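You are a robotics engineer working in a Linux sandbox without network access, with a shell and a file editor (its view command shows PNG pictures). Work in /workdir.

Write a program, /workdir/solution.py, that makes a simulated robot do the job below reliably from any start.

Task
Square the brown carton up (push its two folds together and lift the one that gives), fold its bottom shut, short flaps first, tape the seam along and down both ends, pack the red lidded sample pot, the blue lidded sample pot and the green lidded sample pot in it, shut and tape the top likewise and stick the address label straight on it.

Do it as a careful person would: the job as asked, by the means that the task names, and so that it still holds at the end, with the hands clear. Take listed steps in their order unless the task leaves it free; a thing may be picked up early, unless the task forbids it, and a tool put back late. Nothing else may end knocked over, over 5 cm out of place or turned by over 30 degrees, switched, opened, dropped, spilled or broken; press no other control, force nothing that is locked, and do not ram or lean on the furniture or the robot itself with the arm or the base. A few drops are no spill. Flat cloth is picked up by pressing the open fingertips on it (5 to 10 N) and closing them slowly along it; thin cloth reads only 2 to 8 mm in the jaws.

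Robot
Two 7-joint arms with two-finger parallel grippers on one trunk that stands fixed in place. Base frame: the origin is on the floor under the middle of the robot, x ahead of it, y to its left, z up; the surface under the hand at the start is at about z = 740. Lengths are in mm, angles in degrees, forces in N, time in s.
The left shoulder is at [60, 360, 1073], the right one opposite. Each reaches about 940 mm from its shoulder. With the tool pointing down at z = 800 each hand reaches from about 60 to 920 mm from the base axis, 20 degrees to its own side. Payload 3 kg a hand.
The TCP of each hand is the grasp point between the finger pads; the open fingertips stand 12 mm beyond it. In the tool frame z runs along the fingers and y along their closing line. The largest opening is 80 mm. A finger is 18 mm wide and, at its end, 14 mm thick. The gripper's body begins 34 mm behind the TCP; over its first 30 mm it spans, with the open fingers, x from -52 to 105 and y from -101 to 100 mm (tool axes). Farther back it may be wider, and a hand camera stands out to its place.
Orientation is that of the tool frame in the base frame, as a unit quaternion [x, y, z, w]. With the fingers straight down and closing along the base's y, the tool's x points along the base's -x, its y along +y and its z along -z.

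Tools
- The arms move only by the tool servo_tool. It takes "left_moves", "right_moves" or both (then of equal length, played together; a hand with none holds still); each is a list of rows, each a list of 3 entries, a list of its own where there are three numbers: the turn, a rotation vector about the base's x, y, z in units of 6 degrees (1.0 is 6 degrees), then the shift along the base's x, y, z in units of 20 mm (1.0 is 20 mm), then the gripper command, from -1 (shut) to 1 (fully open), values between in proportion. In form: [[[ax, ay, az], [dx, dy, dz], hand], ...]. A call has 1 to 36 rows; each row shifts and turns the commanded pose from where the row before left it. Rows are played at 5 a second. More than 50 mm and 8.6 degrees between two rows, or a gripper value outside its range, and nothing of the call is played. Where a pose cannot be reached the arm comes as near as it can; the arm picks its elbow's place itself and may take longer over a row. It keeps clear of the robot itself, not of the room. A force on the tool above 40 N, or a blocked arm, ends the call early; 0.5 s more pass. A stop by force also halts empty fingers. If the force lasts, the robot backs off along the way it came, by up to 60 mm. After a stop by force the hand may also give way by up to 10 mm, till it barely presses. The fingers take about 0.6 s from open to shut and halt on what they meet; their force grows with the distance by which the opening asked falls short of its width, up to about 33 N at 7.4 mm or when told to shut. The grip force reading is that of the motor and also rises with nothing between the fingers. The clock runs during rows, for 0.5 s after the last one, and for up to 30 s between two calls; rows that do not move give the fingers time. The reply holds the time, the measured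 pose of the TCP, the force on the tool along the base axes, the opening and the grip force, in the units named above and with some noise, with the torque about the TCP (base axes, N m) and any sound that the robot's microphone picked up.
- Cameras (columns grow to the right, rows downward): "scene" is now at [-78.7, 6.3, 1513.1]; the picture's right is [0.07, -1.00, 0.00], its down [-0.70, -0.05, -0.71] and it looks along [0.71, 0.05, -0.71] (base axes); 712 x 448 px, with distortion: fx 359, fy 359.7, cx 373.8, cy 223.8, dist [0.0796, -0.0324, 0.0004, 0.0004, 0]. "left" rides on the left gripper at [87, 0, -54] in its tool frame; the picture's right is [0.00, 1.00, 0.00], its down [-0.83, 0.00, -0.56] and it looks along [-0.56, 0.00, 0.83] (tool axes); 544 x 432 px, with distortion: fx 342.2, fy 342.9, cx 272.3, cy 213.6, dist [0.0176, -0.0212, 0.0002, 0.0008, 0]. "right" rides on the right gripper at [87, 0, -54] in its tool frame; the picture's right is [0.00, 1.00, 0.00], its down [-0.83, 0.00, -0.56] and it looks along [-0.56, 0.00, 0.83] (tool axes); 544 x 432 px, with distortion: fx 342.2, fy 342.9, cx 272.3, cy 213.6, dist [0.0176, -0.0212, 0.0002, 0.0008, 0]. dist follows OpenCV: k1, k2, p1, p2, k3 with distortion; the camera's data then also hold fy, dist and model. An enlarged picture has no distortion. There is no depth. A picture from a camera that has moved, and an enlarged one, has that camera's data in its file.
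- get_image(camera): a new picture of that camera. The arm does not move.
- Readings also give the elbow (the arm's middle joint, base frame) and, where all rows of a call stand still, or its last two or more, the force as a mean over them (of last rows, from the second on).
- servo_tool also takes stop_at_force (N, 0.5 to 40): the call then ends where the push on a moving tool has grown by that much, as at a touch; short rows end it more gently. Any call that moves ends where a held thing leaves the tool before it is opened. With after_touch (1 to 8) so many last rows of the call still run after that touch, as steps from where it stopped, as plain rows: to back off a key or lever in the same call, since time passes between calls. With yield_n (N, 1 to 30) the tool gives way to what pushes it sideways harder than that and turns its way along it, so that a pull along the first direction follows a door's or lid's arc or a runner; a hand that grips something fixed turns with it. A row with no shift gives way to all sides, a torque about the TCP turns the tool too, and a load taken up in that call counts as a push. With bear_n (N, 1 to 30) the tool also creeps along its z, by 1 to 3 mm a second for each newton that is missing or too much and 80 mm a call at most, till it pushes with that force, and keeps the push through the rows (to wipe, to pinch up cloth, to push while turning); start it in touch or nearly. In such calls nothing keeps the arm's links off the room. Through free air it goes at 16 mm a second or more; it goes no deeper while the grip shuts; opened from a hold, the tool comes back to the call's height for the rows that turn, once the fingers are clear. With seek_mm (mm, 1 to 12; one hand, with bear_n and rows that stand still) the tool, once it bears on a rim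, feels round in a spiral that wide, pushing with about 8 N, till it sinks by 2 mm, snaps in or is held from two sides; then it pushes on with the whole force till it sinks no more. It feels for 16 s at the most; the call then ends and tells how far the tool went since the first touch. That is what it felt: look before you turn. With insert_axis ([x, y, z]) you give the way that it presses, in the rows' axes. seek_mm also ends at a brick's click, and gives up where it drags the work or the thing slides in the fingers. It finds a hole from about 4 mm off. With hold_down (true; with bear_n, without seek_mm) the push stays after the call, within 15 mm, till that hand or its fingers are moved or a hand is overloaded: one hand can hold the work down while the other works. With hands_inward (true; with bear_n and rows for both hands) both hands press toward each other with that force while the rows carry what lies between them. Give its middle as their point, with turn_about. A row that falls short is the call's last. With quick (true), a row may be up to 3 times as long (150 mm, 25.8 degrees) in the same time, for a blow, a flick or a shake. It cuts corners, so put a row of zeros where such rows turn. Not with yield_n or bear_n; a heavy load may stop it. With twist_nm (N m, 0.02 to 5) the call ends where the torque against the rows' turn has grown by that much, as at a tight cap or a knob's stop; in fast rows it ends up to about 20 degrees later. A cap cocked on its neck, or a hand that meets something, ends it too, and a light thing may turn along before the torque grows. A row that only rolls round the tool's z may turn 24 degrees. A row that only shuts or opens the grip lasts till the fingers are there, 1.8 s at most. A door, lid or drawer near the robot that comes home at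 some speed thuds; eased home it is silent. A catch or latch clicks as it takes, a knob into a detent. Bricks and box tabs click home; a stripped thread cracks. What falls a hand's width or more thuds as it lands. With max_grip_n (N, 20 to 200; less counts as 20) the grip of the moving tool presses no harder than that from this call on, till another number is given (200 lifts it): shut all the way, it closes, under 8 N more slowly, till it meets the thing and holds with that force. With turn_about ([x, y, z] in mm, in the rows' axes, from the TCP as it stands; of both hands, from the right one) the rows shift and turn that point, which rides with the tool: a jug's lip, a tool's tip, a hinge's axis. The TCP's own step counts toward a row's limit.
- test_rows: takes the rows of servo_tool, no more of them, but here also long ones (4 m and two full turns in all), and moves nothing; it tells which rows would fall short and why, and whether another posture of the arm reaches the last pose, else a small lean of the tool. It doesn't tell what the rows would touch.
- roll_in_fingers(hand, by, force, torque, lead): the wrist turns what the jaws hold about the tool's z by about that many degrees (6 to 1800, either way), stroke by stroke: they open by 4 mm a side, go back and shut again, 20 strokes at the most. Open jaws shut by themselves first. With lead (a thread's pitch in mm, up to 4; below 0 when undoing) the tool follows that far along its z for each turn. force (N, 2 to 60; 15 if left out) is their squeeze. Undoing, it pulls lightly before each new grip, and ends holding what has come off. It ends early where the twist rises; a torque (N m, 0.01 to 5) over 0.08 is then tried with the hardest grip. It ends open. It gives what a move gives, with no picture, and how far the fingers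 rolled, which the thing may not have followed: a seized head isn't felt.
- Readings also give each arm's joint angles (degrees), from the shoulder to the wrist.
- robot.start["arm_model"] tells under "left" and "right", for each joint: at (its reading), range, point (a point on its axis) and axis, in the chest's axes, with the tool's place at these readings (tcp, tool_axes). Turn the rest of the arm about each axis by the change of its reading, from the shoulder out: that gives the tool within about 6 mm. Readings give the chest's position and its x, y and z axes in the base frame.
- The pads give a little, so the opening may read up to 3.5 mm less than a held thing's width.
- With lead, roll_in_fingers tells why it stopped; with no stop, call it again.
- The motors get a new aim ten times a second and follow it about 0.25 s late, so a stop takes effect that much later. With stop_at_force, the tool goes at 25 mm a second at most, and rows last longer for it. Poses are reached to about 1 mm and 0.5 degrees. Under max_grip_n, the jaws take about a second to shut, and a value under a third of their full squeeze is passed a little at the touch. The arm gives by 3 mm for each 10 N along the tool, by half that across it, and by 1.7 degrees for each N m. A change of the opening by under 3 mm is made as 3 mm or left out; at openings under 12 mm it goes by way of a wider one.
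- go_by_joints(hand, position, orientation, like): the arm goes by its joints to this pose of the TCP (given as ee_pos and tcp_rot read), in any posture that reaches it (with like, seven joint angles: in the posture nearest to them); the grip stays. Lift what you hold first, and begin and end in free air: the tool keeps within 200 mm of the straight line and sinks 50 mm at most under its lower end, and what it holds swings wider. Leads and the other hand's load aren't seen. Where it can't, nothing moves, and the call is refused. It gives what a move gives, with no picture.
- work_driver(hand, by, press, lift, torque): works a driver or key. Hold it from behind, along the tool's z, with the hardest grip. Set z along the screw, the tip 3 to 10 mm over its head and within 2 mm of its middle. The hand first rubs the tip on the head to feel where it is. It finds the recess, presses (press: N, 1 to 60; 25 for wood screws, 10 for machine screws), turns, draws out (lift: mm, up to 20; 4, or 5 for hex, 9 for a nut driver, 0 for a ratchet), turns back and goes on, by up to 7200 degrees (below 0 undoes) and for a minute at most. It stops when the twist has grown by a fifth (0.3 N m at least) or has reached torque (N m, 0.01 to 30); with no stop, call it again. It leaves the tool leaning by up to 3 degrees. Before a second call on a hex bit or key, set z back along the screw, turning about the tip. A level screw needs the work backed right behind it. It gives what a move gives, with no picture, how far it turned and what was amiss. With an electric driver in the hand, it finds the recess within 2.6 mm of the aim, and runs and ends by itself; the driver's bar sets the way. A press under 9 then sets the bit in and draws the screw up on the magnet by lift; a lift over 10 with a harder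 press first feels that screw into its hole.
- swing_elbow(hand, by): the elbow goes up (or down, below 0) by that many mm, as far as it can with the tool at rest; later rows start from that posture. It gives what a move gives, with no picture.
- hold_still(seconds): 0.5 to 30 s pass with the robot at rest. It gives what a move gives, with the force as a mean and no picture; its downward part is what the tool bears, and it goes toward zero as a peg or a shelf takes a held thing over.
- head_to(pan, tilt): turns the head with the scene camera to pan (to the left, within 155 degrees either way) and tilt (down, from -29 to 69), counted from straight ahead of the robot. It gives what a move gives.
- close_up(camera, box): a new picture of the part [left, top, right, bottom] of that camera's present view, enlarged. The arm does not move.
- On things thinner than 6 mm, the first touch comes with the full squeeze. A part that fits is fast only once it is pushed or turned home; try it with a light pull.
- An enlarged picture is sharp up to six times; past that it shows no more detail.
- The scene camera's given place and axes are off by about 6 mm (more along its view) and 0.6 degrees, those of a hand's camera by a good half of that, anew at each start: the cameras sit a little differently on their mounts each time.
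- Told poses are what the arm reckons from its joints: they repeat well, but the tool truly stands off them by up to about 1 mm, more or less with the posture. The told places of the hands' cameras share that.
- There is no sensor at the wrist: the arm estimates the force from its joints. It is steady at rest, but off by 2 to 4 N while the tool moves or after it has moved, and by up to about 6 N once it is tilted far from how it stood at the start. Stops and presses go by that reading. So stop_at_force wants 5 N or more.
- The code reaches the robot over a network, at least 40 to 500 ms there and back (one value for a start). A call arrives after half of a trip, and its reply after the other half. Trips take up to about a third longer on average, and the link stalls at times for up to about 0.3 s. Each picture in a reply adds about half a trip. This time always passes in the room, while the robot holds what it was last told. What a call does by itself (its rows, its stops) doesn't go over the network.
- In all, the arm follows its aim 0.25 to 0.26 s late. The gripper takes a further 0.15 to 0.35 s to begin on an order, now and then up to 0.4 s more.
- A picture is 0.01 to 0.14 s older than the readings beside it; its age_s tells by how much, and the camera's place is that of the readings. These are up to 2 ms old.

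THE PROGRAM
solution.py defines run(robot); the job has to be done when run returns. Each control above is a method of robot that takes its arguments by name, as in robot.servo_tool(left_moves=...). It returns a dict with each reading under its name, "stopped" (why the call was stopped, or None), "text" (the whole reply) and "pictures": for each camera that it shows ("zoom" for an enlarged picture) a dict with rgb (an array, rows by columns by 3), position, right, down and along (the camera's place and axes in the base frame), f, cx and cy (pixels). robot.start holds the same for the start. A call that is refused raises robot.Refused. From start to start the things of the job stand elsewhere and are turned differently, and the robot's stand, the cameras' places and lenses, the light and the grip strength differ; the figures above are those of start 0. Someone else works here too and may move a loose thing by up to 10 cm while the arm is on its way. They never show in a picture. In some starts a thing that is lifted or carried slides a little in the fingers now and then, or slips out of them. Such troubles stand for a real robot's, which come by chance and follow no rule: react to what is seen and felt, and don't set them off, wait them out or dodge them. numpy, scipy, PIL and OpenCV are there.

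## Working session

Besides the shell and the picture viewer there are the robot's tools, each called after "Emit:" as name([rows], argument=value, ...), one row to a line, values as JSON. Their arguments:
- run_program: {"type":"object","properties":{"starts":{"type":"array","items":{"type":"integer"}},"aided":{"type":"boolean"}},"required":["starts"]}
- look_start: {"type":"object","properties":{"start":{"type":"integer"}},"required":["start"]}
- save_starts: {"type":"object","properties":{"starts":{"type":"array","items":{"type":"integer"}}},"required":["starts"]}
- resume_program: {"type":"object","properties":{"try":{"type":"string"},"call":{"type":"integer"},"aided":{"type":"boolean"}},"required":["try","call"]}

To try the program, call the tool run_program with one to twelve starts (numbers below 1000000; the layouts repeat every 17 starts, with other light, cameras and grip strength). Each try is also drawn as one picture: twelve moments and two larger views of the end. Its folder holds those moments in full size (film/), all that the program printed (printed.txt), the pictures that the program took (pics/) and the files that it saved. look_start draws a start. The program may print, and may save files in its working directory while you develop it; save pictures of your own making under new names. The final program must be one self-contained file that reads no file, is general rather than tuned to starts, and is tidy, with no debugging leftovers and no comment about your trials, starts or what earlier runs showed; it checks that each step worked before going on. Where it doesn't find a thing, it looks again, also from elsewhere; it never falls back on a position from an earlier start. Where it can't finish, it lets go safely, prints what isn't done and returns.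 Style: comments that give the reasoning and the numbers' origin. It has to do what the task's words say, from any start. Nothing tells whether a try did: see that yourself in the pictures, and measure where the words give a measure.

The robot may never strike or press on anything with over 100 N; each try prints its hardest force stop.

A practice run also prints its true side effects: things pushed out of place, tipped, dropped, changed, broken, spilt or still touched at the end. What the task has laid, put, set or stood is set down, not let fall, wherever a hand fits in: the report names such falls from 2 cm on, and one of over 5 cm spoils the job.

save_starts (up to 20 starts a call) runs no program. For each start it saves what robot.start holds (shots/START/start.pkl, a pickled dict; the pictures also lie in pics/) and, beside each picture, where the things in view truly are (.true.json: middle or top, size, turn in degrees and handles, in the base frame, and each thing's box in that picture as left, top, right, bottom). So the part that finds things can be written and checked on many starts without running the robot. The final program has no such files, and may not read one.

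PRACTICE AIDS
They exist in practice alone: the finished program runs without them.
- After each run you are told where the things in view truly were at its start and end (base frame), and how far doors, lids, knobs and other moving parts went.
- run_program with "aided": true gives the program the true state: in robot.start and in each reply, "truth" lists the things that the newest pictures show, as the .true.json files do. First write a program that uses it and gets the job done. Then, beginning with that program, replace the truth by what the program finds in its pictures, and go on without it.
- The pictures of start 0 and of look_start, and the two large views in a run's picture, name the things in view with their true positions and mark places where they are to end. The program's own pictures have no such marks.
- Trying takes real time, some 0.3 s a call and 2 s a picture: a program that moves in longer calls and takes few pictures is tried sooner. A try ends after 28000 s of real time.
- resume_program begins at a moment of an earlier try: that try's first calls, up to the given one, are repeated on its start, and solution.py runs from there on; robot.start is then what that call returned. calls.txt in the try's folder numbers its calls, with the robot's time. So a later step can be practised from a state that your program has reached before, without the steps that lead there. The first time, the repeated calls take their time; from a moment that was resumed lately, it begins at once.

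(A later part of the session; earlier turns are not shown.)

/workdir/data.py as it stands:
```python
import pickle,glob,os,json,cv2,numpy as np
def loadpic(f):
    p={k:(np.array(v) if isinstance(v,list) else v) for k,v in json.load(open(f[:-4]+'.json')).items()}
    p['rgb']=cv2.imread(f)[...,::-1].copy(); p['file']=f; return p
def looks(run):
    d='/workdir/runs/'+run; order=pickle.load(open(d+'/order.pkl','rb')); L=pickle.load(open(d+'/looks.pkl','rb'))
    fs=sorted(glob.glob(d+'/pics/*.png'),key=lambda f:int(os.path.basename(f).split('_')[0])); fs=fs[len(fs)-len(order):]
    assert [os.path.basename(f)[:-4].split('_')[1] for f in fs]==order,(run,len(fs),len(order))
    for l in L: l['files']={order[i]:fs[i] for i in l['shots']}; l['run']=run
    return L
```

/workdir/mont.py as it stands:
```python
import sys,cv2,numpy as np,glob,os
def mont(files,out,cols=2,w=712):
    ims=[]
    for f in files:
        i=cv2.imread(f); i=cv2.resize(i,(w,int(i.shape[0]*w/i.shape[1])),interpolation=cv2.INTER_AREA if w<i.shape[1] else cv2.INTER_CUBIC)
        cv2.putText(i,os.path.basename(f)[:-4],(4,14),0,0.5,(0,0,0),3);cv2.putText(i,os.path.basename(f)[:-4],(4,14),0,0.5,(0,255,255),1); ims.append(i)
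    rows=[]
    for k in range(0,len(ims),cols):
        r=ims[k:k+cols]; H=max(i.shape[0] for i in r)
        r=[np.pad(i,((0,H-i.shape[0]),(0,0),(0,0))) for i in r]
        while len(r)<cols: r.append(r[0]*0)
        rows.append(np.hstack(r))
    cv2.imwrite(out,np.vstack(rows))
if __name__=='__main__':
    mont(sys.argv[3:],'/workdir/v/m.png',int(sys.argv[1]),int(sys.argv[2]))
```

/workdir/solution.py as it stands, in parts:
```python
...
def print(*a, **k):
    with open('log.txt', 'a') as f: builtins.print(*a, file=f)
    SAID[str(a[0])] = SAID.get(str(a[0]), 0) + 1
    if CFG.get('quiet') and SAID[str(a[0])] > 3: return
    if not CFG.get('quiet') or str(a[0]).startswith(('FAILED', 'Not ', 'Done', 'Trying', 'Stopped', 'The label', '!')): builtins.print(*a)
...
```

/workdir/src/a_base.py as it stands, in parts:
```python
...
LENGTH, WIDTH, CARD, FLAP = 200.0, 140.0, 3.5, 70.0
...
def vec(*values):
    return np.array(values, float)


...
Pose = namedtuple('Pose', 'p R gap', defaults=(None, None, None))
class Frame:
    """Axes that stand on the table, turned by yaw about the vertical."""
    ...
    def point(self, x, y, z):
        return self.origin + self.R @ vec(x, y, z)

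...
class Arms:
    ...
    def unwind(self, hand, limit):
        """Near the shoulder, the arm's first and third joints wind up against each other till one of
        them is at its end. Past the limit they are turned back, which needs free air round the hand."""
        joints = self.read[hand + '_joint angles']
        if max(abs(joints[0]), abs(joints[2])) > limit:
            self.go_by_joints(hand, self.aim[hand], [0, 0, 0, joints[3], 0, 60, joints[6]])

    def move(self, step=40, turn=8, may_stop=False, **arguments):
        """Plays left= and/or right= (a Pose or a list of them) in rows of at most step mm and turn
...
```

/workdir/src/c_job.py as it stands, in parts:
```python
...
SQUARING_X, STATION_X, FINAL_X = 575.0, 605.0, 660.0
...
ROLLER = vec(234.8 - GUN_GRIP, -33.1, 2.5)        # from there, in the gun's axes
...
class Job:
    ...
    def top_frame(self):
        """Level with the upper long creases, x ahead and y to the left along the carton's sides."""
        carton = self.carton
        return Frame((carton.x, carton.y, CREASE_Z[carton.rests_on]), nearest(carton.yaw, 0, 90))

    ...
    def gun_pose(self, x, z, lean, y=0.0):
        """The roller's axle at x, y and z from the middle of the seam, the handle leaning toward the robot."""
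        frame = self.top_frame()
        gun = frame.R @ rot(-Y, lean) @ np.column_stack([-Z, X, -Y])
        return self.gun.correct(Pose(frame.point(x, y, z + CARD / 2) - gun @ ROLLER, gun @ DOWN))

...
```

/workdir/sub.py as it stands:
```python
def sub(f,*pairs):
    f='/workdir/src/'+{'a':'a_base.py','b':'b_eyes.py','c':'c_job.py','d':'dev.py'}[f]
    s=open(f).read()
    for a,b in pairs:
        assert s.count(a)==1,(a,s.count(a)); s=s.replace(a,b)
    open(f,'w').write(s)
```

Emit:
run_program(starts=[36,29,30,18,37,38], aided=true)

```text
start 36: the program ran to its end; ended at 782 s after 366 calls; force stops 0; side effects: none; picture: runs/118_start36/film.png
truly, at the start (base frame, mm): brown carton middle [674.0, 77.0, 742.0], turned -83.0 degrees; red lidded sample pot middle [582.0, -216.0, 770.0], turned -93.0 degrees; brown carton inside top [624.0, 71.0, 813.0], turned -83.0 degrees; blue lidded sample pot middle [662.0, -220.0, 770.0], turned -93.0 degrees; green lidded sample pot middle [741.0, -224.0, 770.0], turned -93.0 degrees; address label middle [712.0, 337.0, 823.0], turned -101.0 degrees; label feeder middle [745.0, 331.0, 785.0], turned -101.0 degrees; label board middle [729.0, 334.0, 744.0], turned -101.0 degrees; brown carton left wall middle [670.0, 107.0, 748.0], turned to 2.0 degrees (shut 90.0, open 0.0); brown carton left bottom flap middle [583.0, 97.0, 748.0], turned to 0.0 degrees (shut 90.0, open 0.0); brown carton left top flap middle [757.0, 118.0, 748.0], turned to 0.0 degrees (shut 90.0, open 0.0); brown carton front bottom flap middle [583.0, 66.0, 742.0], turned to 0.0 degrees (shut 90.0, open 0.0); brown carton front top flap middle [764.0, 88.0, 742.0], turned to 0.0 degrees (shut 90.0, open 0.0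); brown carton back bottom flap middle [600.0, -73.0, 751.0], turned to 0.0 degrees (shut 90.0, open 0.0); brown carton back wall middle [690.0, -62.0, 751.0], turned to 178.0 degrees (shut 90.0, open 0.0); red tape gun middle [694.0, -347.0, 777.0], turned -3.0 degrees
truly, at the end (base frame, mm): brown carton middle [655.0, -67.0, 797.0], turned 175.0 degrees; address label middle [659.0, 35.0, 855.0], turned -95.0 degrees; red tape gun middle [694.0, -349.0, 777.0], turned -4.0 degrees; label feeder middle [746.0, 331.0, 785.0], turned -101.0 degrees; sample board middle [702.0, -308.0, 744.0], turned -93.0 degrees; label board middle [731.0, 334.0, 744.0], turned -101.0 degrees; brown carton front top flap middle [658.0, -32.0, 853.0], turned to 90.2 degrees (shut 90.0, open 0.0); brown carton right top flap middle [592.0, 11.0, 849.0], turned to 89.9 degrees (shut 90.0, open 0.0); brown carton back top flap middle [657.0, 41.0, 853.0], turned to 90.2 degrees (shut 90.0, open 0.0); brown carton back wall middle [660.0, 76.0, 797.0], turned to 92.8 degrees (shut 90.0, open 0.0); brown carton left top flap middle [724.0, -2.0, 849.0], turned to 89.9 degrees (shut 90.0, open 0.0); brown carton right wall middle [556.0, 12.0, 797.0], turned to 87.2 degrees (shut 90.0, open 0.0)
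truly, parts that move: brown carton left wall turns from 90 (shut) to 0 (open) degrees: 2 at the start, 2 to 135 on the way, 87.2 at the end; brown carton left bottom flap turns from 90 (shut) to 0 (open) degrees: 0 at the start, 0 to 172 on the way, 89.7 at the end; brown carton left top flap turns from 90 (shut) to 0 (open) degrees: 0 at the start, -105.6 to 136.1 on the way, 89.9 at the end; brown carton front bottom flap turns from 90 (shut) to 0 (open) degrees: 0 at the start, -0.2 to 90.4 on the way, 90 at the end; brown carton front top flap turns from 90 (shut) to 0 (open) degrees: 0 at the start, -122.2 to 90.3 on the way, 90.2 at the end; brown carton back bottom flap turns from 90 (shut) to 0 (open) degrees: 0 at the start, 0 to 90.4 on the way, 90 at the end; brown carton back wall turns from 90 (shut) to 0 (open) degrees: 178 at the start, 45 to 178 on the way, 92.8 at the end; brown carton right bottom flap turns from 90 (shut) to 0 (open) degrees: -0 at the start, -0 to 172 on the way, 89.7 at the end
!   slid pot held [-12.    0.   20.4] 22 47.0
!   slid pot held [-10.8  -0.3  21.4] 17 47.0
The label lies 0 degrees off the line of the carton.
Done.

start 29: the program ran to its end; ended at 805 s after 371 calls; force stops 0; side effects: none; picture: runs/118_start29/film.png
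truly, at the start (base frame, mm): brown carton middle [693.0, 78.0, 742.0], turned -85.0 degrees; red lidded sample pot middle [580.0, -227.0, 770.0], turned -88.0 degrees; brown carton inside top [643.0, 73.0, 813.0], turned -85.0 degrees; blue lidded sample pot middle [660.0, -224.0, 770.0], turned -88.0 degrees; green lidded sample pot middle [739.0, -222.0, 770.0], turned -88.0 degrees; address label middle [728.0, 318.0, 823.0], turned -111.0 degrees; label feeder middle [758.0, 306.0, 785.0], turned -111.0 degrees; red tape gun middle [701.0, -348.0, 777.0], turned 2.0 degrees; label board middle [743.0, 312.0, 744.0], turned -111.0 degrees; sample board middle [708.0, -308.0, 744.0], turned -88.0 degrees; brown carton right bottom flap middle [621.0, -99.0, 744.0], turned to -0.0 degrees (shut 90.0, open 0.0); brown carton back bottom flap middle [614.0, -70.0, 751.0], turned to 0.0 degrees (shut 90.0, open 0.0); brown carton left bottom flap middle [603.0, 100.0, 748.0], turned to 0.0 degrees (shut 90.0, open 0.0); brown carton left wall middle [690.0, 108.0, 748.0], turned to 2.0 degrees (shut 90.0, open 0.0); brown carton front bottom flap middle [602.0, 70.0, 742.0], turned to 0.0 degrees (shut 90.0, open 0.0); brown carton right wall middle [708.0, -92.0, 744.0], turned to 2.0 degrees (shut 90.0, open 0.0)
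truly, at the end (base frame, mm): brown carton middle [656.0, -77.0, 797.0], turned 176.0 degrees; address label middle [656.0, 27.0, 855.0], turned -94.0 degrees; red tape gun middle [694.0, -349.0, 777.0], turned 2.0 degrees; label feeder middle [758.0, 306.0, 785.0], turned -111.0 degrees; sample board middle [708.0, -308.0, 744.0], turned -88.0 degrees; brown carton front top flap middle [658.0, -41.0, 853.0], turned to 90.2 degrees (shut 90.0, open 0.0); label board middle [743.0, 312.0, 744.0], turned -111.0 degrees; brown carton right top flap middle [592.0, 1.0, 849.0], turned to 89.9 degrees (shut 90.0, open 0.0); brown carton left top flap middle [723.0, -11.0, 849.0], turned to 89.9 degrees (shut 90.0, open 0.0); brown carton back top flap middle [657.0, 31.0, 853.0], turned to 90.2 degrees (shut 90.0, open 0.0); brown carton back wall middle [659.0, 67.0, 797.0], turned to 92.7 degrees (shut 90.0, open 0.0); brown carton right wall middle [556.0, 2.0, 797.0], turned to 87.3 degrees (shut 90.0, open 0.0)
truly, parts that move: brown carton right bottom flap turns from 90 (shut) to 0 (open) degrees: -0 at the start, -0 to 172 on the way, 89.7 at the end; brown carton back bottom flap turns from 90 (shut) to 0 (open) degrees: 0 at the start, 0 to 90.4 on the way, 90 at the end; brown carton left bottom flap turns from 90 (shut) to 0 (open) degrees: 0 at the start, 0 to 172 on the way, 89.7 at the end; brown carton left wall turns from 90 (shut) to 0 (open) degrees: 2 at the start, 2 to 135 on the way, 87.3 at the end; brown carton front bottom flap turns from 90 (shut) to 0 (open) degrees: 0 at the start, 0 to 90.3 on the way, 90 at the end; brown carton right wall turns from 90 (shut) to 0 (open) degrees: 2 at the start, 2 to 135 on the way, 87.3 at the end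; brown carton back wall turns from 90 (shut) to 0 (open) degrees: 178 at the start, 45 to 178 on the way, 92.7 at the end; brown carton left top flap turns from 90 (shut) to 0 (open) degrees: 0 at the start, -108.3 to 135.9 on the way, 89.9 at the end
!   slid gun mid [-4.2 -1.4  1. ] y 4 22.9 FL [-0.3  3.9 17.1] [603.0, -78.0, 797.0]
The label lies 0 degrees off the line of the carton.
Done.

start 30: the program ran to its end; ended at 410 s after 207 calls; force stops 0; side effects: none; picture: runs/118_start30/film.png
truly, at the start (base frame, mm): brown carton middle [675.0, 62.0, 742.0], turned -95.0 degrees; red lidded sample pot middle [572.0, -240.0, 770.0], turned -89.0 degrees; brown carton inside top [625.0, 66.0, 813.0], turned -95.0 degrees; blue lidded sample pot middle [652.0, -238.0, 770.0], turned -89.0 degrees; green lidded sample pot middle [732.0, -237.0, 770.0], turned -89.0 degrees; address label middle [715.0, 286.0, 823.0], turned -66.0 degrees; label feeder middle [745.0, 300.0, 785.0], turned -66.0 degrees; label board middle [730.0, 293.0, 744.0], turned -66.0 degrees; red tape gun middle [692.0, -362.0, 777.0], turned 1.0 degrees; sample board middle [698.0, -322.0, 744.0], turned -89.0 degrees; brown carton right wall middle [661.0, -108.0, 744.0], turned to 2.0 degrees (shut 90.0, open 0.0); brown carton left bottom flap middle [590.0, 99.0, 748.0], turned to 0.0 degrees (shut 90.0, open 0.0); brown carton left wall middle [677.0, 92.0, 748.0], turned to 2.0 degrees (shut 90.0, open 0.0); brown carton right bottom flap middle [574.0, -100.0, 744.0], turned to -0.0 degrees (shut 90.0, open 0.0); brown carton back wall middle [663.0, -77.0, 751.0], turned to 178.0 degrees (shut 90.0, open 0.0); brown carton back bottom flap middle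 [572.0, -70.0, 751.0], turned to 0.0 degrees (shut 90.0, open 0.0)
truly, at the end (base frame, mm): brown carton middle [605.0, -76.0, 866.0], turned -2.0 degrees; red lidded sample pot middle [572.0, -240.0, 770.0], turned -89.0 degrees; brown carton inside top [607.0, -4.0, 916.0], turned -2.0 degrees; blue lidded sample pot middle [651.0, -239.0, 770.0], turned -89.0 degrees; green lidded sample pot middle [730.0, -238.0, 770.0], turned -89.0 degrees; address label middle [715.0, 286.0, 823.0], turned -66.0 degrees; brown carton front bottom flap middle [605.0, -47.0, 943.0], turned to 53.2 degrees (shut 90.0, open 0.0); label feeder middle [745.0, 300.0, 785.0], turned -66.0 degrees; sample board middle [698.0, -323.0, 744.0], turned -89.0 degrees; brown carton left bottom flap middle [544.0, -4.0, 917.0], turned to 91.3 degrees (shut 90.0, open 0.0); brown carton back bottom flap middle [615.0, 39.0, 943.0], turned to 53.2 degrees (shut 90.0, open 0.0); brown carton back wall middle [616.0, 67.0, 866.0], turned to 92.8 degrees (shut 90.0, open 0.0); brown carton right bottom flap middle [676.0, -5.0, 918.0], turned to 90.6 degrees (shut 90.0, open 0.0); label board middle [730.0, 293.0, 744.0], turned -66.0 degrees; brown carton left wall middle [508.0, -1.0, 866.0], turned to 87.2 degrees (shut 90.0, open 0.0); brown carton front top flap middle [605.0, -76.0, 775.0], turned to -0.4 degrees (shut 90.0, open 0.0)
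truly, parts that move: brown carton right wall turns from 90 (shut) to 0 (open) degrees: 2 at the start, 2 to 135 on the way, 87.2 at the end; brown carton left bottom flap turns from 90 (shut) to 0 (open) degrees: 0 at the start, 0 to 172 on the way, 91.3 at the end; brown carton left wall turns from 90 (shut) to 0 (open) degrees: 2 at the start, 2 to 135 on the way, 87.2 at the end; brown carton right bottom flap turns from 90 (shut) to 0 (open) degrees: -0 at the start, -0 to 172 on the way, 90.6 at the end; brown carton back wall turns from 90 (shut) to 0 (open) degrees: 178 at the start, 45 to 178 on the way, 92.8 at the end; brown carton back bottom flap turns from 90 (shut) to 0 (open) degrees: 0 at the start, 0 to 90.4 on the way, 53.2 at the end; brown carton right top flap turns from 90 (shut) to 0 (open) degrees: -0 at the start, -0 to 1.2 on the way, 1.1 at the end; brown carton front bottom flap turns from 90 (shut) to 0 (open) degrees: 0 at the start, -0.2 to 90.4 on the way, 53.2 at the end
! STOP 126 ('lay_strip', 1468) stopped in row 1 (right hand): the held thing left the tool; the comma [541.5, -19.0, 941.4] [-0.2, -0.3, 9.8] [0.17, 0.19, -0.02] [11.9, 16.8, 27.4, 124.3, -61.6, 28.5, 88.7] [209.8, 289.0, 1354.0] [782.6, -16.6, 1053.3] [2.0, -0.5, -0.8] [-0.02, -0.02, 0.21] [-0.1, 49.3, 19.0, 72.3, 82.5, 71.9, 64.7] [351.0, -334.0, 1220.1]
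Trying again: stopped in row 1 (right hand): the held thing left the tool; the commanded pose is now the measured one.
! not found approach tape gun [ 583.8 -431.7 -6.5] q 0.03 best 0.10
! not found seek tape gun [ 573.6 -229.4 -18.3] q 0.13 best 0.23
! not found seek tape gun [ 749.2 -437.1 5.8] q 0.09 best 0.28
Trying again: the tape gun is not to be seen.
FAILED 5 (Failed(Failed('the tape gun is not to be seen')), [823, 49])

start 18: the program ran to its end; ended at 855 s after 376 calls; force stops 0; side effects: none; picture: runs/118_start18/film.png
truly, at the start (base frame, mm): brown carton middle [714.0, 65.0, 742.0], turned -94.0 degrees; red lidded sample pot middle [594.0, -214.0, 770.0], turned -96.0 degrees; brown carton inside top [665.0, 68.0, 813.0], turned -94.0 degrees; blue lidded sample pot middle [673.0, -222.0, 770.0], turned -96.0 degrees; green lidded sample pot middle [752.0, -230.0, 770.0], turned -96.0 degrees; address label middle [689.0, 310.0, 823.0], turned -83.0 degrees; brown carton right bottom flap middle [615.0, -99.0, 744.0], turned to -0.0 degrees (shut 90.0, open 0.0); red tape gun middle [698.0, -350.0, 777.0], turned -6.0 degrees; brown carton back bottom flap middle [613.0, -68.0, 751.0], turned to 0.0 degrees (shut 90.0, open 0.0); sample board middle [709.0, -311.0, 744.0], turned -96.0 degrees; brown carton left bottom flap middle [629.0, 101.0, 748.0], turned to 0.0 degrees (shut 90.0, open 0.0); brown carton front bottom flap middle [623.0, 71.0, 742.0], turned to 0.0 degrees (shut 90.0, open 0.0); brown carton right wall middle [702.0, -105.0, 744.0], turned to 2.0 degrees (shut 90.0, open 0.0); brown carton back wall middle [704.0, -75.0, 751.0], turned to 178.0 degrees (shut 90.0, open 0.0); label feeder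 middle [722.0, 314.0, 785.0], turned -83.0 degrees; brown carton left wall middle [716.0, 95.0, 748.0], turned to 2.0 degrees (shut 90.0, open 0.0)
truly, at the end (base frame, mm): brown carton middle [658.0, -59.0, 797.0], turned 175.0 degrees; address label middle [661.0, 43.0, 855.0], turned -95.0 degrees; label feeder middle [722.0, 315.0, 785.0], turned -83.0 degrees; red tape gun middle [696.0, -349.0, 777.0], turned -6.0 degrees; sample board middle [710.0, -312.0, 744.0], turned -96.0 degrees; label board middle [706.0, 312.0, 744.0], turned -82.0 degrees; brown carton front top flap middle [661.0, -24.0, 853.0], turned to 90.2 degrees (shut 90.0, open 0.0); brown carton back top flap middle [661.0, 49.0, 853.0], turned to 90.2 degrees (shut 90.0, open 0.0); brown carton right top flap middle [595.0, 20.0, 849.0], turned to 89.9 degrees (shut 90.0, open 0.0); brown carton back wall middle [664.0, 84.0, 797.0], turned to 92.8 degrees (shut 90.0, open 0.0); brown carton left top flap middle [727.0, 6.0, 849.0], turned to 89.9 degrees (shut 90.0, open 0.0)
truly, parts that move: brown carton right bottom flap turns from 90 (shut) to 0 (open) degrees: -0 at the start, -0 to 172 on the way, 89.7 at the end; brown carton back bottom flap turns from 90 (shut) to 0 (open) degrees: 0 at the start, 0 to 90.4 on the way, 90 at the end; brown carton left bottom flap turns from 90 (shut) to 0 (open) degrees: 0 at the start, 0 to 172 on the way, 89.7 at the end; brown carton front bottom flap turns from 90 (shut) to 0 (open) degrees: 0 at the start, -0.2 to 90.4 on the way, 90 at the end; brown carton right wall turns from 90 (shut) to 0 (open) degrees: 2 at the start, 2 to 135 on the way, 87.2 at the end; brown carton back wall turns from 90 (shut) to 0 (open) degrees: 178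 at the start, 45 to 178 on the way, 92.8 at the end; brown carton left wall turns from 90 (shut) to 0 (open) degrees: 2 at the start, 2 to 135 on the way, 87.2 at the end; brown carton right top flap turns from 90 (shut) to 0 (open) degrees: -0 at the start, -109.9 to 133.7 on the way, 89.9 at the end
!   slid gun mid [-4.2  0.1  0.6] y 1 22.1 FL [ 0.7 -2.2 17. ] [603.0, -63.0, 866.0]
! not found approach red pot [ 621.2 -250.4 0. ] err [10.2 46.6 0. ] <<< q 0.08 best 0.20
The label lies 0 degrees off the line of the carton.
Done.

start 37: the program ran to its end; ended at 938 s after 377 calls; force stops 0; side effects: none; picture: runs/118_start37/film.png
truly, at the start (base frame, mm): brown carton middle [703.0, 80.0, 742.0], turned -97.0 degrees; red lidded sample pot middle [573.0, -248.0, 769.0], turned -90.0 degrees; brown carton inside top [654.0, 86.0, 813.0], turned -97.0 degrees; blue lidded sample pot middle [653.0, -249.0, 769.0], turned -90.0 degrees; green lidded sample pot middle [733.0, -249.0, 769.0], turned -90.0 degrees; address label middle [633.0, 302.0, 823.0], turned -87.0 degrees; label feeder middle [666.0, 304.0, 785.0], turned -87.0 degrees; label board middle [650.0, 303.0, 744.0], turned -87.0 degrees; brown carton left bottom flap middle [620.0, 121.0, 748.0], turned to 0.0 degrees (shut 90.0, open 0.0); brown carton front bottom flap middle [612.0, 92.0, 742.0], turned to 0.0 degrees (shut 90.0, open 0.0); brown carton left wall middle [707.0, 110.0, 748.0], turned to 2.0 degrees (shut 90.0, open 0.0); brown carton right bottom flap middle [594.0, -78.0, 744.0], turned to -0.0 degrees (shut 90.0, open 0.0); brown carton back bottom flap middle [594.0, -47.0, 751.0], turned to 0.0 degrees (shut 90.0, open 0.0); brown carton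 right wall middle [681.0, -89.0, 744.0], turned to 2.0 degrees (shut 90.0, open 0.0); brown carton back wall middle [685.0, -59.0, 751.0], turned to 178.0 degrees (shut 90.0, open 0.0); brown carton left top flap middle [794.0, 99.0, 748.0], turned to 0.0 degrees (shut 90.0, open 0.0)
truly, at the end (base frame, mm): brown carton middle [663.0, -100.0, 797.0], turned 180.0 degrees; address label middle [659.0, 3.0, 855.0], turned -91.0 degrees; label feeder middle [666.0, 304.0, 785.0], turned -87.0 degrees; red tape gun middle [689.0, -376.0, 777.0], turned -1.0 degrees; label board middle [650.0, 303.0, 744.0], turned -87.0 degrees; sample board middle [698.0, -334.0, 744.0], turned -90.0 degrees; brown carton front top flap middle [663.0, -64.0, 853.0], turned to 90.2 degrees (shut 90.0, open 0.0); brown carton right top flap middle [594.0, -26.0, 849.0], turned to 90.0 degrees (shut 90.0, open 0.0); brown carton right wall middle [558.0, -28.0, 797.0], turned to 87.3 degrees (shut 90.0, open 0.0); brown carton left top flap middle [726.0, -30.0, 849.0], turned to 90.0 degrees (shut 90.0, open 0.0); brown carton back top flap middle [657.0, 8.0, 853.0], turned to 90.3 degrees (shut 90.0, open 0.0); brown carton back wall middle [657.0, 44.0, 797.0], turned to 92.7 degrees (shut 90.0, open 0.0)
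truly, parts that move: brown carton left bottom flap turns from 90 (shut) to 0 (open) degrees: 0 at the start, 0 to 172 on the way, 89.7 at the end; brown carton front bottom flap turns from 90 (shut) to 0 (open) degrees: 0 at the start, -0.2 to 90.4 on the way, 90 at the end; brown carton left wall turns from 90 (shut) to 0 (open) degrees: 2 at the start, 2 to 135 on the way, 87.3 at the end; brown carton right bottom flap turns from 90 (shut) to 0 (open) degrees: -0 at the start, -0 to 171.8 on the way, 89.7 at the end; brown carton back bottom flap turns from 90 (shut) to 0 (open) degrees: 0 at the start, 0 to 90.4 on the way, 90 at the end; brown carton right wall turns from 90 (shut) to 0 (open) degrees: 2 at the start, 2 to 135 on the way, 87.3 at the end; brown carton back wall turns from 90 (shut) to 0 (open) degrees: 178 at the start, 45 to 178 on the way, 92.7 at the end; brown carton left top flap turns from 90 (shut) to 0 (open) degrees: 0 at the start, -105.7 to 133.8 on the way, 90 at the end
! not found approach red pot [ 591. -291.4 0. ] err [-17. 7.6 0. ] <<< q 0.07 best 0.51
! gone tape gun [ 601.9 -397.5 1.4] err [ 0.9 -5.5 1.4] q 0.18 d 1.6
!   slid gun lifted [-3.5  0.6 -0.4] y 1 22.0 FL [-1.6  0.4 17.7] [610.0, -101.0, 797.0]
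The label lies 1 degrees off the line of the carton.
Done.

start 38: the program ran to its end; ended at 1068 s after 473 calls; force stops 0; side effects: none; picture: runs/118_start38/film.png
truly, at the start (base frame, mm): brown carton middle [710.0, 177.0, 742.0], turned -90.0 degrees; red lidded sample pot middle [577.0, -132.0, 770.0], turned -89.0 degrees; brown carton inside top [660.0, 176.0, 813.0], turned -90.0 degrees; blue lidded sample pot middle [657.0, -130.0, 770.0], turned -89.0 degrees; green lidded sample pot middle [737.0, -129.0, 770.0], turned -89.0 degrees; address label middle [690.0, 437.0, 823.0], turned -89.0 degrees; brown carton left bottom flap middle [622.0, 206.0, 748.0], turned to 0.0 degrees (shut 90.0, open 0.0); red tape gun middle [698.0, -254.0, 777.0], turned 1.0 degrees; brown carton front bottom flap middle [619.0, 176.0, 742.0], turned to 0.0 degrees (shut 90.0, open 0.0); sample board middle [704.0, -214.0, 744.0], turned -89.0 degrees; brown carton left wall middle [710.0, 207.0, 748.0], turned to 2.0 degrees (shut 90.0, open 0.0); label feeder middle [723.0, 438.0, 785.0], turned -89.0 degrees; brown carton right bottom flap middle [623.0, 6.0, 744.0], turned to -0.0 degrees (shut 90.0, open 0.0); brown carton right wall middle [711.0, 6.0, 744.0], turned to 2.0 degrees (shut 90.0, open 0.0); label board middle [707.0, 437.0, 744.0], turned -89.0 degrees; brown carton back bottom flap middle [619.0, 36.0, 751.0], turned to 0.0 degrees (shut 90.0, open 0.0)
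truly, at the end (base frame, mm): brown carton middle [594.0, 19.0, 797.0], turned 167.0 degrees; address label middle [690.0, 437.0, 823.0], turned -89.0 degrees; label feeder middle [723.0, 438.0, 785.0], turned -89.0 degrees; brown carton back top flap middle [611.0, 126.0, 853.0], turned to 90.3 degrees (shut 90.0, open 0.0); red tape gun middle [689.0, -257.0, 777.0], turned 2.0 degrees; brown carton right top flap middle [542.0, 106.0, 849.0], turned to 90.0 degrees (shut 90.0, open 0.0); brown carton back wall middle [619.0, 161.0, 797.0], turned to 92.7 degrees (shut 90.0, open 0.0); label board middle [707.0, 437.0, 744.0], turned -89.0 degrees; sample board middle [703.0, -215.0, 744.0], turned -89.0 degrees; brown carton right wall middle [507.0, 112.0, 797.0], turned to 87.3 degrees (shut 90.0, open 0.0); brown carton left top flap middle [671.0, 74.0, 849.0], turned to 90.0 degrees (shut 90.0, open 0.0); brown carton front top flap middle [602.0, 54.0, 853.0], turned to 90.2 degrees (shut 90.0, open 0.0); brown carton back bottom flap middle [611.0, 126.0, 742.0], turned to 90.0 degrees (shut 90.0, open 0.0); brown carton left wall middle [706.0, 68.0, 797.0], turned to 87.3 degrees (shut 90.0, open 0.0)
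truly, parts that move: brown carton left bottom flap turns from 90 (shut) to 0 (open) degrees: 0 at the start, 0 to 172 on the way, 89.7 at the end; brown carton front bottom flap turns from 90 (shut) to 0 (open) degrees: 0 at the start, -0.2 to 90.4 on the way, 90 at the end; brown carton left wall turns from 90 (shut) to 0 (open) degrees: 2 at the start, 2 to 135 on the way, 87.3 at the end; brown carton right bottom flap turns from 90 (shut) to 0 (open) degrees: -0 at the start, -0 to 172 on the way, 89.7 at the end; brown carton right wall turns from 90 (shut) to 0 (open) degrees: 2 at the start, 2 to 135 on the way, 87.3 at the end; brown carton back bottom flap turns from 90 (shut) to 0 (open) degrees: 0 at the start, 0 to 90.4 on the way, 90 at the end; brown carton left top flap turns from 90 (shut) to 0 (open) degrees: 0 at the start, -105.6 to 136.3 on the way, 90 at the end; brown carton back wall turns from 90 (shut) to 0 (open) degrees: 178 at the start, 45 to 178 on the way, 92.7 at the end
! gone blue pot [ 655. -132.2 0. ] err [75. 29.8 0. ] <<< q 0.01 d 1.8
! not found seek blue pot [ 735.7 -127.7 0. ] err [155.7 34.3 0. ] <<< q 0.71 best 0.70
! SHORT 249 ('fold_top_ends', 1297) ['ach, approached as far as the arm can: row 5 (row 5: the arm would meet the other arm; short by 20.0 mm and 0.0 degrees)'] [29.9, 50.6, -21.5, 64.1, 47.2, 72.3, 76.3] [70.9, 11.6, -18.3, 127.4, 44.0, 21.1, 118.0]
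Trying again: a pose was out of reach.
! not in hand held [ 4.3 10.4 8.5] q 0.22
Trying again: the tape gun sits badly in the hand.
!  look hold_seam bottom [603.3 90.9 -12.6 92.8 90. 90. 59.3 90. ] err [ -1.2 0.9 -0.1 0.3 0.1 0.1 -30.9 -0.3] <<< q 0.50
!  look hold_seam bottom [603.4 89.7 -12. 92.5 90. 90. 70.8 90. ] err [ -1.1 -0.3 0.5 0.1 0. 0. -19.5 -0.3] <<< q 0.46
! gone tape gun [ 600.8 -274.3 -0.9] err [-1.2 1.7 -1.9] q 0.21 d 1.9
!   roller moved 18.2
Trying again: the tape does not take on the far wall.
! not in hand held [1. 7.4 5.2] q 0.27
FAILED 10 (Failed(Failed('the tape gun sits badly in the hand')), [823, 49])
```

```bash
cd /workdir && ./lg 118_start30 5 14 200; sed -n 1462,1468p runs/118_start30/solution.py; sed -n 120,130p runs/118_start30/calls.txt; ./lg 118_start38 9 60 150 | grep -v joints; python3 - <<'P'
from data import *
for r in ('118_start38','118_start37'):
    L=looks(r); print(r,[(l['n'],l['read']['right_gripper_force'],l['files'].get('zoom','')[-12:]) for l in L if l['kind']=='inspect_gun'])
P
```

```text
5 shut and tape the bottom [call 89 t194]
 look hold_seam flaps [610.2 -18.1 -0.6 87.4 90. 90. 41.9 90. ] err [-0.8 0.4 0.2 -0.2 -0.8 -1.4 -0.4 1.9] q 0.45
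 look hold_seam flaps [610.4 -20.2 0.7 87.2 90. 90. 90. 90. ] err [-0.6 -0.4 0.4 -0.2 -0.7 -1.4 -0.3 -0.4] q 0.46
 joints right [34.2, -9.3, -29.4, 126.1, -5.2, 62.1, 7.5] -> [2.1, -8.3, 1.3, 126.9, 0.3, 61.4, 3.0] off [-0.5 0. 0. ] 1.9s 
 find approach tape gun [ 596.3 -381.3 0.8] err [-0.7 0.7 -0.2] q 0.77 best 0.74
 still tape gun [ 598.3 -381.5 1.1] err [1.3 0.5 0.1] q 0.68 d 2.1
 gun lifted [-1.2 -0.2 0.9] y 1 22.0 FL [ 1.2 -1.6 14.4] [608.0, -91.0, 866.0]
 gun aside [-1.8 0.3 1. ] y -0 22.0 FL [-1.7 -0.8 15.3] [608.0, -91.0, 866.0]
 in hand held [-1.8 0.6 1.4] q 0.52
 roller moved 4.8
! STOP 126 ('lay_strip', 1468) stopped in row 1 (right hand): the held thing left the tool; the comma [541.5, -19.0, 941.4] [-0.2, -0.3, 9.8] [0.17, 0.19, -0.02] [11.9, 16.8, 27.4, 124.3, -61.6, 28.5,
Trying again: stopped in row 1 (right hand): the held thing left the tool; the commanded pose is now the measured one.
 look attempt flaps [610.3 -16. -0.4 87. 90. 91.9 52.8 53.5] err [-0.5 0.3 0.2 -0.4 -0.7 0.5 -0.4 0.3] q 0.39
 look hold_seam flaps [610. -16.6 -0.4 87.2 90. 90. 52.3 90. ] err [-1. 0.4 0.2 -0.2 -0.7 -1.4 -0.9 -0.4] q 0.45
        # a fifth of the way that the gun gives.
        roll((126, 30, -5), (126, tail, -5), step=20)
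        free_force, free_torque = arms.force('right')[2], arms.torque('right')[1]
        x, far = 108, set()
        for z, deeper in ((tail, 24), (tail + 14, 12), (tail + 28, 6)):
            for x in range(x, x - deeper - 1, -6):
                if roll(*[(x, z + (112 - x) / 5, -5)] * 3):
120 257.6 s servo_tool
121 257.8 s get_image
122 258.1 s close_up
123 261.7 s servo_tool
124 262.6 s servo_tool
125 264.5 s servo_tool
126 265.6 s servo_tool
127 268.3 s servo_tool
128 273.8 s servo_tool
129 276.1 s servo_tool
130 276.2 s get_image
9 fold the short top flaps [call 247 t526]
! SHORT 249 ('fold_top_ends', 1297) ['ach, approached as far as the arm can: row 5 (row 5: the arm would meet the other arm; short by 20.0 mm and 0.0 
 near limit ('fold_top_ends', 1297) right [70.9, 11.6, -18.3, 127.4, 44.0, 21.1, 118.0]
Trying again: a pose was out of reach.
 look attempt bottom [603.7 90.7 -12.7 92.7 -51.4 -53.8 -63.8 -62.8] err [-0.8 1.2 0.1 -0. 1.4 0.2 -0.9 -0.9] q 0.52
 near limit ('fold_top_ends', 1299) right [87.0, 28.6, -41.6, 115.2, 44.9, 36.8, 118.7]
 near limit ('fold_top_ends', 1300) right [89.1, 38.1, -44.2, 112.0, 52.4, 38.4, 114.9]
 near limit ('fold_top_ends', 1303) right [104.0, 34.2, -64.2, 110.9, 48.6, 51.9, 119.1]
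 look fold_top_ends bottom [602.7 92. -13.1 92.5 69.2 69. -63.7 -62.7] err [-0.8 1.3 -0. 0.3 -0.7 -1.1 -1. -1. ] q 0.51
 fmax 6 7 
10 shut and tape the top [call 269 t588]
 look shut_in_turn bottom [602.1 90.4 -12.9 93.1 90. 90. 90. -62.7] err [-0.7 0.5 -0. 0.6 0. 0. -0.3 -1. ] q 0.52
 look hold_seam bottom [602. 91. -12.8 92.9 90. 90. 40.8 90. ] err [-1. 1. -0.3 0.8 0. 0. 0. -0.3] q 0.54
 look hold_seam bottom [601.9 89.8 -12. 92.1 90. 90. 90. 90. ] err [-0.9 -0.2 0.5 -0.2 0. 0. -0.3 -0.3] q 0.60
 find approach tape gun [ 602.2 -274.2 1.2] err [ 0.2 -0.2 0.2] q 0.83 best 0.76
 still tape gun [ 604.3 -274.2 1.4] err [ 2.3 -0.2 0.4] q 0.81 d 2.1
 gun lifted [ 0.4 -0.8 -0.2] y -0 21.8 FL [-3.4 2.1 21.5] [590.0, 19.0, 797.0]
 gun aside [ 0.1 -1.2 0. ] y 1 21.8 FL [-3.9 2.1 22.4] [590.0, 19.0, 797.0]
 in hand held [0.4 0.8 0.9] q 0.42
 roller moved 3.5
 gun mid [-0.9 -1.1 -0.3] y -0 21.8 FL [-0.5 -1.1 21.9] [590.0, 19.0, 797.0]
 heard 327 ('lay_strip', 1489) snap
 gun aside [ 0.4 -1.1 0.1] y -0 21.8 FL [-1.4 0.6 17.8] [592.0, 19.0, 797.0]
! not in hand held [ 4.3 10.4 8.5] q 0.22
Trying again: the tape gun sits badly in the hand.
 look attempt bottom [603.4 90.9 -12.7 93.2 87.1 90. 90. 90. ] err [-1.1 0.9 -0.2 0.7 -2.9 0. -0.3 -0.2] q 0.46
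! look hold_seam bottom [603.3 90.9 -12.6 92.8 90. 90. 59.3 90. ] err [ -1.2 0.9 -0.1 0.3 0.1 0.1 -30.9 -0.3] <<< q 0.50
! look hold_seam bottom [603.4 89.7 -12. 92.5 90. 90. 70.8 90. ] err [ -1.1 -0.3 0.5 0.1 0. 0. -19.5 -0.3] <<< q 0.46
 find approach tape gun [ 601.4 -272.6 -0.2] err [-0.6 3.4 -1.2] q 0.67 best 0.74
! gone tape gun [ 600.8 -274.3 -0.9] err [-1.2 1.7 -1.9] q 0.21 d 1.9
 find seek tape gun [ 601.1 -275.2 1.1] q 0.78 best 0.98
 find approach tape gun [ 602. -275.7 1.2] err [-0. 0.3 0.2] q 0.83 best 0.75
 still tape gun [ 604.2 -276. 1.4] err [ 2.2 -0. 0.4] q 0.80 d 2.2
 gun lifted [-1.7 -2.3 -0.1] y -0 21.8 FL [-2.5 3.4 18.9] [592.0, 19.0, 797.0]
 gun aside [-2.1 -2.6 0. ] y -0 21.8 FL [-2.5 3.4 18.9] [592.0, 19.0, 797.0]
 in hand held [-3.4 -0.7 0.8] q 0.43
 roller moved 1.9
 gun mid [-2.4 -2.4 0. ] y -1 21.8 FL [-2.7 3.9 18.4] [592.0, 19.0, 797.0]
 gun aside [-1.3 -2.5 0.5] y 1 21.8 FL [-4. 2.6 15.4] [593.0, 19.0, 797.0]
 in hand held [-7.5 6.6 4.5] q 0.28
! roller moved 18.2
 heard 399 ('lay_strip', 1463) snap
Trying again: the tape does not take on the far wall.
 look attempt bottom [603.9 91.1 -12.8 93.2 88.4 90. 90. 90. ] err [-1.1 1.1 -0.3 1. -1.6 0. -0.3 -0.2] q 0.48
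 look hold_seam bottom [604.1 91.3 -12.7 92.7 84.3 90. 90. 90. ] err [-1.4 1.2 -0.2 0.2 -5.6 0.1 -0.2 -0.2] q 0.43
 look hold_seam bottom [604.6 90. -12. 92. 90. 90. 90. 90. ] err [-0.9 -0.1 0.6 -0.6 0.1 0.1 -0.3 -0.3] q 0.47
 find approach tape gun [ 596.3 -277.3 1.6] err [ 0.3 -0.3 -0.4] q 0.83 best 0.77
 still tape gun [ 598.3 -277.5 1.9] err [ 2.3 -0.5 -0.1] q 0.79 d 2.0
 gun lifted [-0.4 -1.2 -0.1] y 0 21.8 FL [-2.5 3. 19. ] [593.0, 19.0, 797.0]
 gun aside [-1.1 -1.8 -0. ] y -0 21.8 FL [-2.4 3.2 18.5] [593.0, 19.0, 797.0]
 in hand held [-1.2 -1. 0.7] q 0.43
 roller moved 1.2
 gun mid [-1.5 -1.4 0.4] y -1 21.8 FL [-1.8 2.8 18.3] [593.0, 19.0, 797.0]
 heard 463 ('lay_strip', 1489) snap
118_start38 [(122, 30.6, '149_zoom.png'), (140, 30.8, '171_zoom.png'), (311, 30.8, '356_zoom.png'), (329, 30.6, '375_zoom.png'), (380, 30.6, '429_zoom.png'), (398, 30.9, '448_zoom.png'), (447, 30.6, '499_zoom.png'), (465, 31.2, '518_zoom.png')]
118_start37 [(121, 44.8, '148_zoom.png'), (139, 45.0, '169_zoom.png'), (302, 44.6, '345_zoom.png'), (320, 44.7, '364_zoom.png')]
```

```bash
cd /workdir && ls runs/118_start30/pics/*.png | tail -3; python3 -c "
from PIL import Image
im=Image.open('runs/118_start30/film.png'); print(im.size); im.crop((0,600,640,1000)).save('v/a.png')"
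```

```text
runs/118_start30/pics/239_zoom.png
runs/118_start30/pics/242_scene.png
runs/118_start30/pics/243_zoom.png
(1280, 1000)
```

View /workdir/v/a.png

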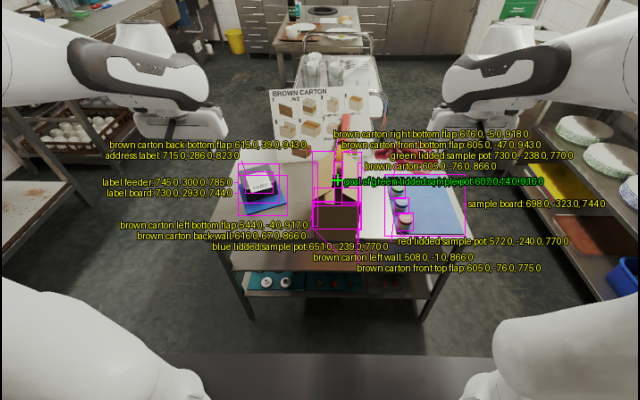

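```bash
cd /workdir && python3 -c "
from mont import mont
p='runs/118_start38/pics/'
mont([p+'356_zoom.png',p+'375_zoom.png',p+'171_zoom.png'],'v/m.png',3,480)"
```

```text
(no output)
```

View /workdir/v/m.png

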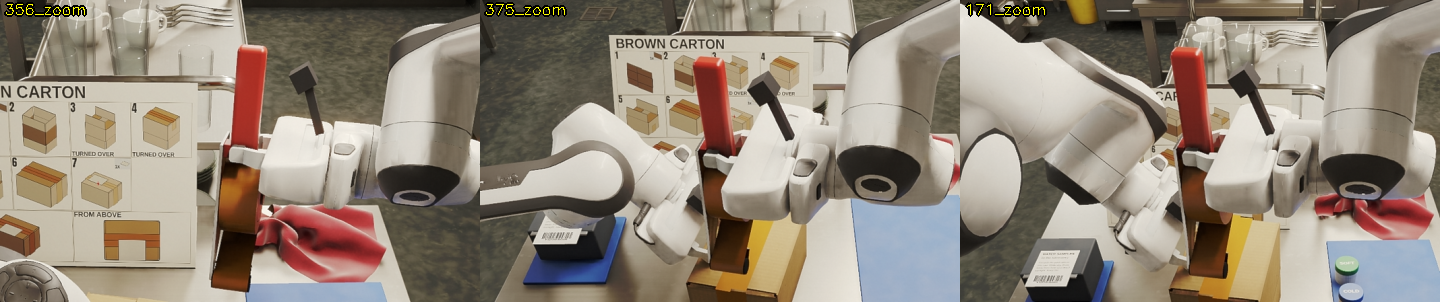

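```bash
cd /workdir && sed -n 1295,1297p runs/118_start38/solution.py; grep -h -A6 "fold the short top" runs/*_start21/log.txt runs/*_start4/log.txt 2>/dev/null | grep -E "limit|SHORT" | cut -c1-140 | head; python3 - <<'P'
from data import *
import glob
for r in ('118_start38','117_start41'):
    L=looks(r)
    for l in L:
        if l['stage'] in('pack the pots','fold the short top flaps') and l['who'][-1] in('look','pack'): print(r,l['n'],l['who'][-2:],np.round(l['read']['left_joint angles']),np.round(l['read']['right_joint angles']))
P
python3 - <<'P'
import pickle,glob
for f in sorted(glob.glob('/workdir/runs/1[01]*/state09.pkl')):
    s=pickle.load(open(f,'rb')); c=s['job']['carton'][2]; print(f[14:25],round(c['y']),round(c['yaw']),end='; ')
P
```

```text
        self.expected = replace(self.carton, far=69.0, near=69.0)
        arms.move(**{hand: shifted(rim(side, start, -20, 130), side * 130 * Y) for hand, side in SIDE.items()})
        arms.both(rim, [(start, -10, 90), (start, 8, 35)])
   near limit ('fold_top_ends', 1283) right [87.5, 29.7, -42.3, 114.0, 45.8, 37.7, 118.4]
   near limit ('fold_top_ends', 1284) right [89.3, 39.3, -44.7, 110.7, 53.0, 39.5, 114.8]
   near limit ('fold_top_ends', 1287) right [103.8, 35.5, -64.4, 109.7, 49.6, 52.9, 118.9]
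   near limit ('fold_top_ends', 1293) right [84.4, 27.9, -38.9, 114.9, 42.7, 36.4, 119.2]
   near limit ('fold_top_ends', 1294) right [86.8, 37.4, -41.6, 111.6, 50.4, 37.8, 114.9]
   near limit ('fold_top_ends', 1297) right [101.9, 32.8, -61.5, 110.6, 46.7, 51.1, 119.1]
   near limit ('fold_top_ends', 1228) right [84.9, 28.6, -39.3, 114.0, 43.6, 37.1, 118.5]
   near limit ('fold_top_ends', 1229) right [87.6, 38.1, -42.5, 110.9, 51.5, 38.4, 114.4]
   near limit ('fold_top_ends', 1232) right [102.3, 33.8, -62.1, 109.8, 47.9, 51.8, 118.6]
118_start38 245 ['pack', 'look'] [ 43. -24. -27. 137.  -3.  54. -36.] [  5.  -9.  28. 125.  12.  51. -28.]
118_start38 247 ['attempt', 'pack'] [ 43. -24. -27. 137.  -3.  54. -36.] [  5.  -9.  28. 125.  12.  51. -28.]
118_start38 256 ['attempt', 'look'] [ 14. -21.  -0. 137.  10.  54. -46.] [ 16.  -8.  18. 125.  10.  51. -27.]
118_start38 269 ['fold_top_ends', 'look'] [  6. -21.   7. 137.  14.  55. -49.] [ 13.  -8.  20. 125.  10.  52. -27.]
117_start41 236 ['pack', 'look'] [ 18. -19.   0. 136.  10.  53. -42.] [ 15. -11.  16. 128.  10.  52. -31.]
117_start41 238 ['attempt', 'pack'] [ 18. -19.   0. 136.  10.  53. -42.] [ 15. -11.  16. 128.  10.  52. -31.]
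117_start41 251 ['fold_top_ends', 'look'] [ 22. -19.  -4. 136.   8.  53. -41.] [ 14. -11.  16. 128.  11.  52. -31.]
100_start20 -28 -3; 100_start21 93 -12; 100_start23 -25 -2; 100_start25 -8 -3; 100_start26 -2 -5; 101_start27 15 -5; 101_start28 8 -6; 101_start29 -5 -4; 101_start30 -16 -3; 101_start31 -30 -3; 110_start18 8 -5; 110_start27 13 -5; 110_start29 -2 -4; 110_start30 -18 -2; 110_start32 -31 -2; 110_start33 -20 -3; 117_start32 -31 -2; 117_start34 -17 -3; 117_start35 13 -7; 117_start39 -12 -3; 117_start41 59 -10; 118_start18 11 -6; 118_start29 -5 -3; 118_start36 5 -5; 118_start37 -27 -2; 118_start38 91 -13; 
```

```bash
cd /workdir && python3 - <<'P'
from sub import sub
sub('c',("self.arms.unwind(hand, 90)","self.arms.unwind(hand, 40)"),
('''    def gun_pose(self, x, z, lean, y=0.0):
        """The roller's axle at x, y and z from the middle of the seam, the handle leaning toward the robot."""
        frame = self.top_frame()
''','''    def gun_pose(self, x, z, lean, frame=None):
        """The roller's axle at x and z from the middle of the seam, the handle leaning toward the robot."""
        frame = frame or self.top_frame()
'''),
("frame.point(x, y, z + CARD / 2) - gun @ ROLLER","frame.point(x, 0, z + CARD / 2) - gun @ ROLLER"),
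("""            aside = self.gun_pose(115, 40, -10, -130)
            self.arms.move(right=[Pose(vec(650, grip.p[1] + 60, aside.p[2])), aside], step=20)
""","""            self.arms.move(right=Pose(vec(650, grip.p[1] + 60, self.gun_pose(0, 40, 0).p[2])), step=20)
"""),
('''        """Held upright, the gun shows the scene camera how it sits in the fingers. Returns how far its
        roller has slid across the seam since the last time."""
''','''        """Held upright and to the right of the scene camera, where the hand does not hide it, the gun shows
        how it sits in the fingers. Returns how far its roller has slid across the seam since the last time."""
        aside = Frame((STATION_X, -145, self.top_frame().origin[2]), 0)
        self.arms.move(right=self.gun_pose(115, 40, -10, aside), step=20)
'''))
P
grep -n "before = replace" src/c_job.py; ./mk from 118:38 9 stop=11 quiet
```

```text
682:        before = replace(self.gun, hand=self.arms.aim['right'])
resume 118_start38 call 247
```

Emit:
resume_program(try="118_start38", call=247, aided=true)

```text
start 38: the program ran to its end; ended at 770 s after 97 calls; force stops 0; side effects: none; picture: runs/119_start38/film.png
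truly, at the start (base frame, mm): brown carton middle [710.0, 177.0, 742.0], turned -90.0 degrees; red lidded sample pot middle [577.0, -132.0, 770.0], turned -89.0 degrees; brown carton inside top [660.0, 176.0, 813.0], turned -90.0 degrees; blue lidded sample pot middle [657.0, -130.0, 770.0], turned -89.0 degrees; green lidded sample pot middle [737.0, -129.0, 770.0], turned -89.0 degrees; address label middle [690.0, 437.0, 823.0], turned -89.0 degrees; brown carton left bottom flap middle [622.0, 206.0, 748.0], turned to 0.0 degrees (shut 90.0, open 0.0); red tape gun middle [698.0, -254.0, 777.0], turned 1.0 degrees; brown carton front bottom flap middle [619.0, 176.0, 742.0], turned to 0.0 degrees (shut 90.0, open 0.0); sample board middle [704.0, -214.0, 744.0], turned -89.0 degrees; brown carton left wall middle [710.0, 207.0, 748.0], turned to 2.0 degrees (shut 90.0, open 0.0); label feeder middle [723.0, 438.0, 785.0], turned -89.0 degrees; brown carton right bottom flap middle [623.0, 6.0, 744.0], turned to -0.0 degrees (shut 90.0, open 0.0); brown carton right wall middle [711.0, 6.0, 744.0], turned to 2.0 degrees (shut 90.0, open 0.0); label board middle [707.0, 437.0, 744.0], turned -89.0 degrees; brown carton back bottom flap middle [619.0, 36.0, 751.0], turned to 0.0 degrees (shut 90.0, open 0.0)
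truly, at the end (base frame, mm): brown carton middle [593.0, 17.0, 797.0], turned 167.0 degrees; address label middle [690.0, 437.0, 823.0], turned -89.0 degrees; brown carton right top flap middle [541.0, 104.0, 849.0], turned to 90.0 degrees (shut 90.0, open 0.0); brown carton front top flap middle [600.0, 52.0, 853.0], turned to 90.2 degrees (shut 90.0, open 0.0); brown carton back top flap middle [610.0, 124.0, 853.0], turned to 90.3 degrees (shut 90.0, open 0.0); brown carton left top flap middle [669.0, 72.0, 849.0], turned to 90.0 degrees (shut 90.0, open 0.0); brown carton right wall middle [506.0, 110.0, 797.0], turned to 87.3 degrees (shut 90.0, open 0.0); brown carton back wall middle [618.0, 158.0, 797.0], turned to 92.7 degrees (shut 90.0, open 0.0); brown carton left wall middle [705.0, 66.0, 797.0], turned to 87.3 degrees (shut 90.0, open 0.0); brown carton front bottom flap middle [600.0, 52.0, 742.0], turned to 90.0 degrees (shut 90.0, open 0.0); brown carton back bottom flap middle [610.0, 124.0, 742.0], turned to 90.0 degrees (shut 90.0, open 0.0); red tape gun middle [696.0, -256.0, 777.0], turned 1.0 degrees; label feeder middle [723.0, 438.0, 785.0], turned -89.0 degrees; sample board middle [703.0, -215.0, 744.0], turned -89.0 degrees
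truly, parts that move: brown carton left bottom flap turns from 90 (shut) to 0 (open) degrees: 0 at the start, 0 to 172 on the way, 89.7 at the end; brown carton front bottom flap turns from 90 (shut) to 0 (open) degrees: 0 at the start, -0.2 to 90.4 on the way, 90 at the end; brown carton left wall turns from 90 (shut) to 0 (open) degrees: 2 at the start, 2 to 135 on the way, 87.3 at the end; brown carton right bottom flap turns from 90 (shut) to 0 (open) degrees: -0 at the start, -0 to 172 on the way, 89.7 at the end; brown carton right wall turns from 90 (shut) to 0 (open) degrees: 2 at the start, 2 to 135 on the way, 87.3 at the end; brown carton back bottom flap turns from 90 (shut) to 0 (open) degrees: 0 at the start, 0 to 90.4 on the way, 90 at the end; brown carton left top flap turns from 90 (shut) to 0 (open) degrees: 0 at the start, -105.6 to 134.2 on the way, 90 at the end; brown carton back wall turns from 90 (shut) to 0 (open) degrees: 178 at the start, 45 to 178 on the way, 92.7 at the end
! SHORT 249 ('fold_top_ends', 1297) ['ach, approached as far as the arm can: row 5 (row 5: the arm would meet the other arm; short by 20.0 mm and 0.0 degrees)'] [29.8, 50.6, -21.4, 64.2, 47.0, 72.2, 76.5] [70.8, 11.7, -18.2, 127.3, 44.5, 21.1, 117.2]
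Trying again: a pose was out of reach.
```

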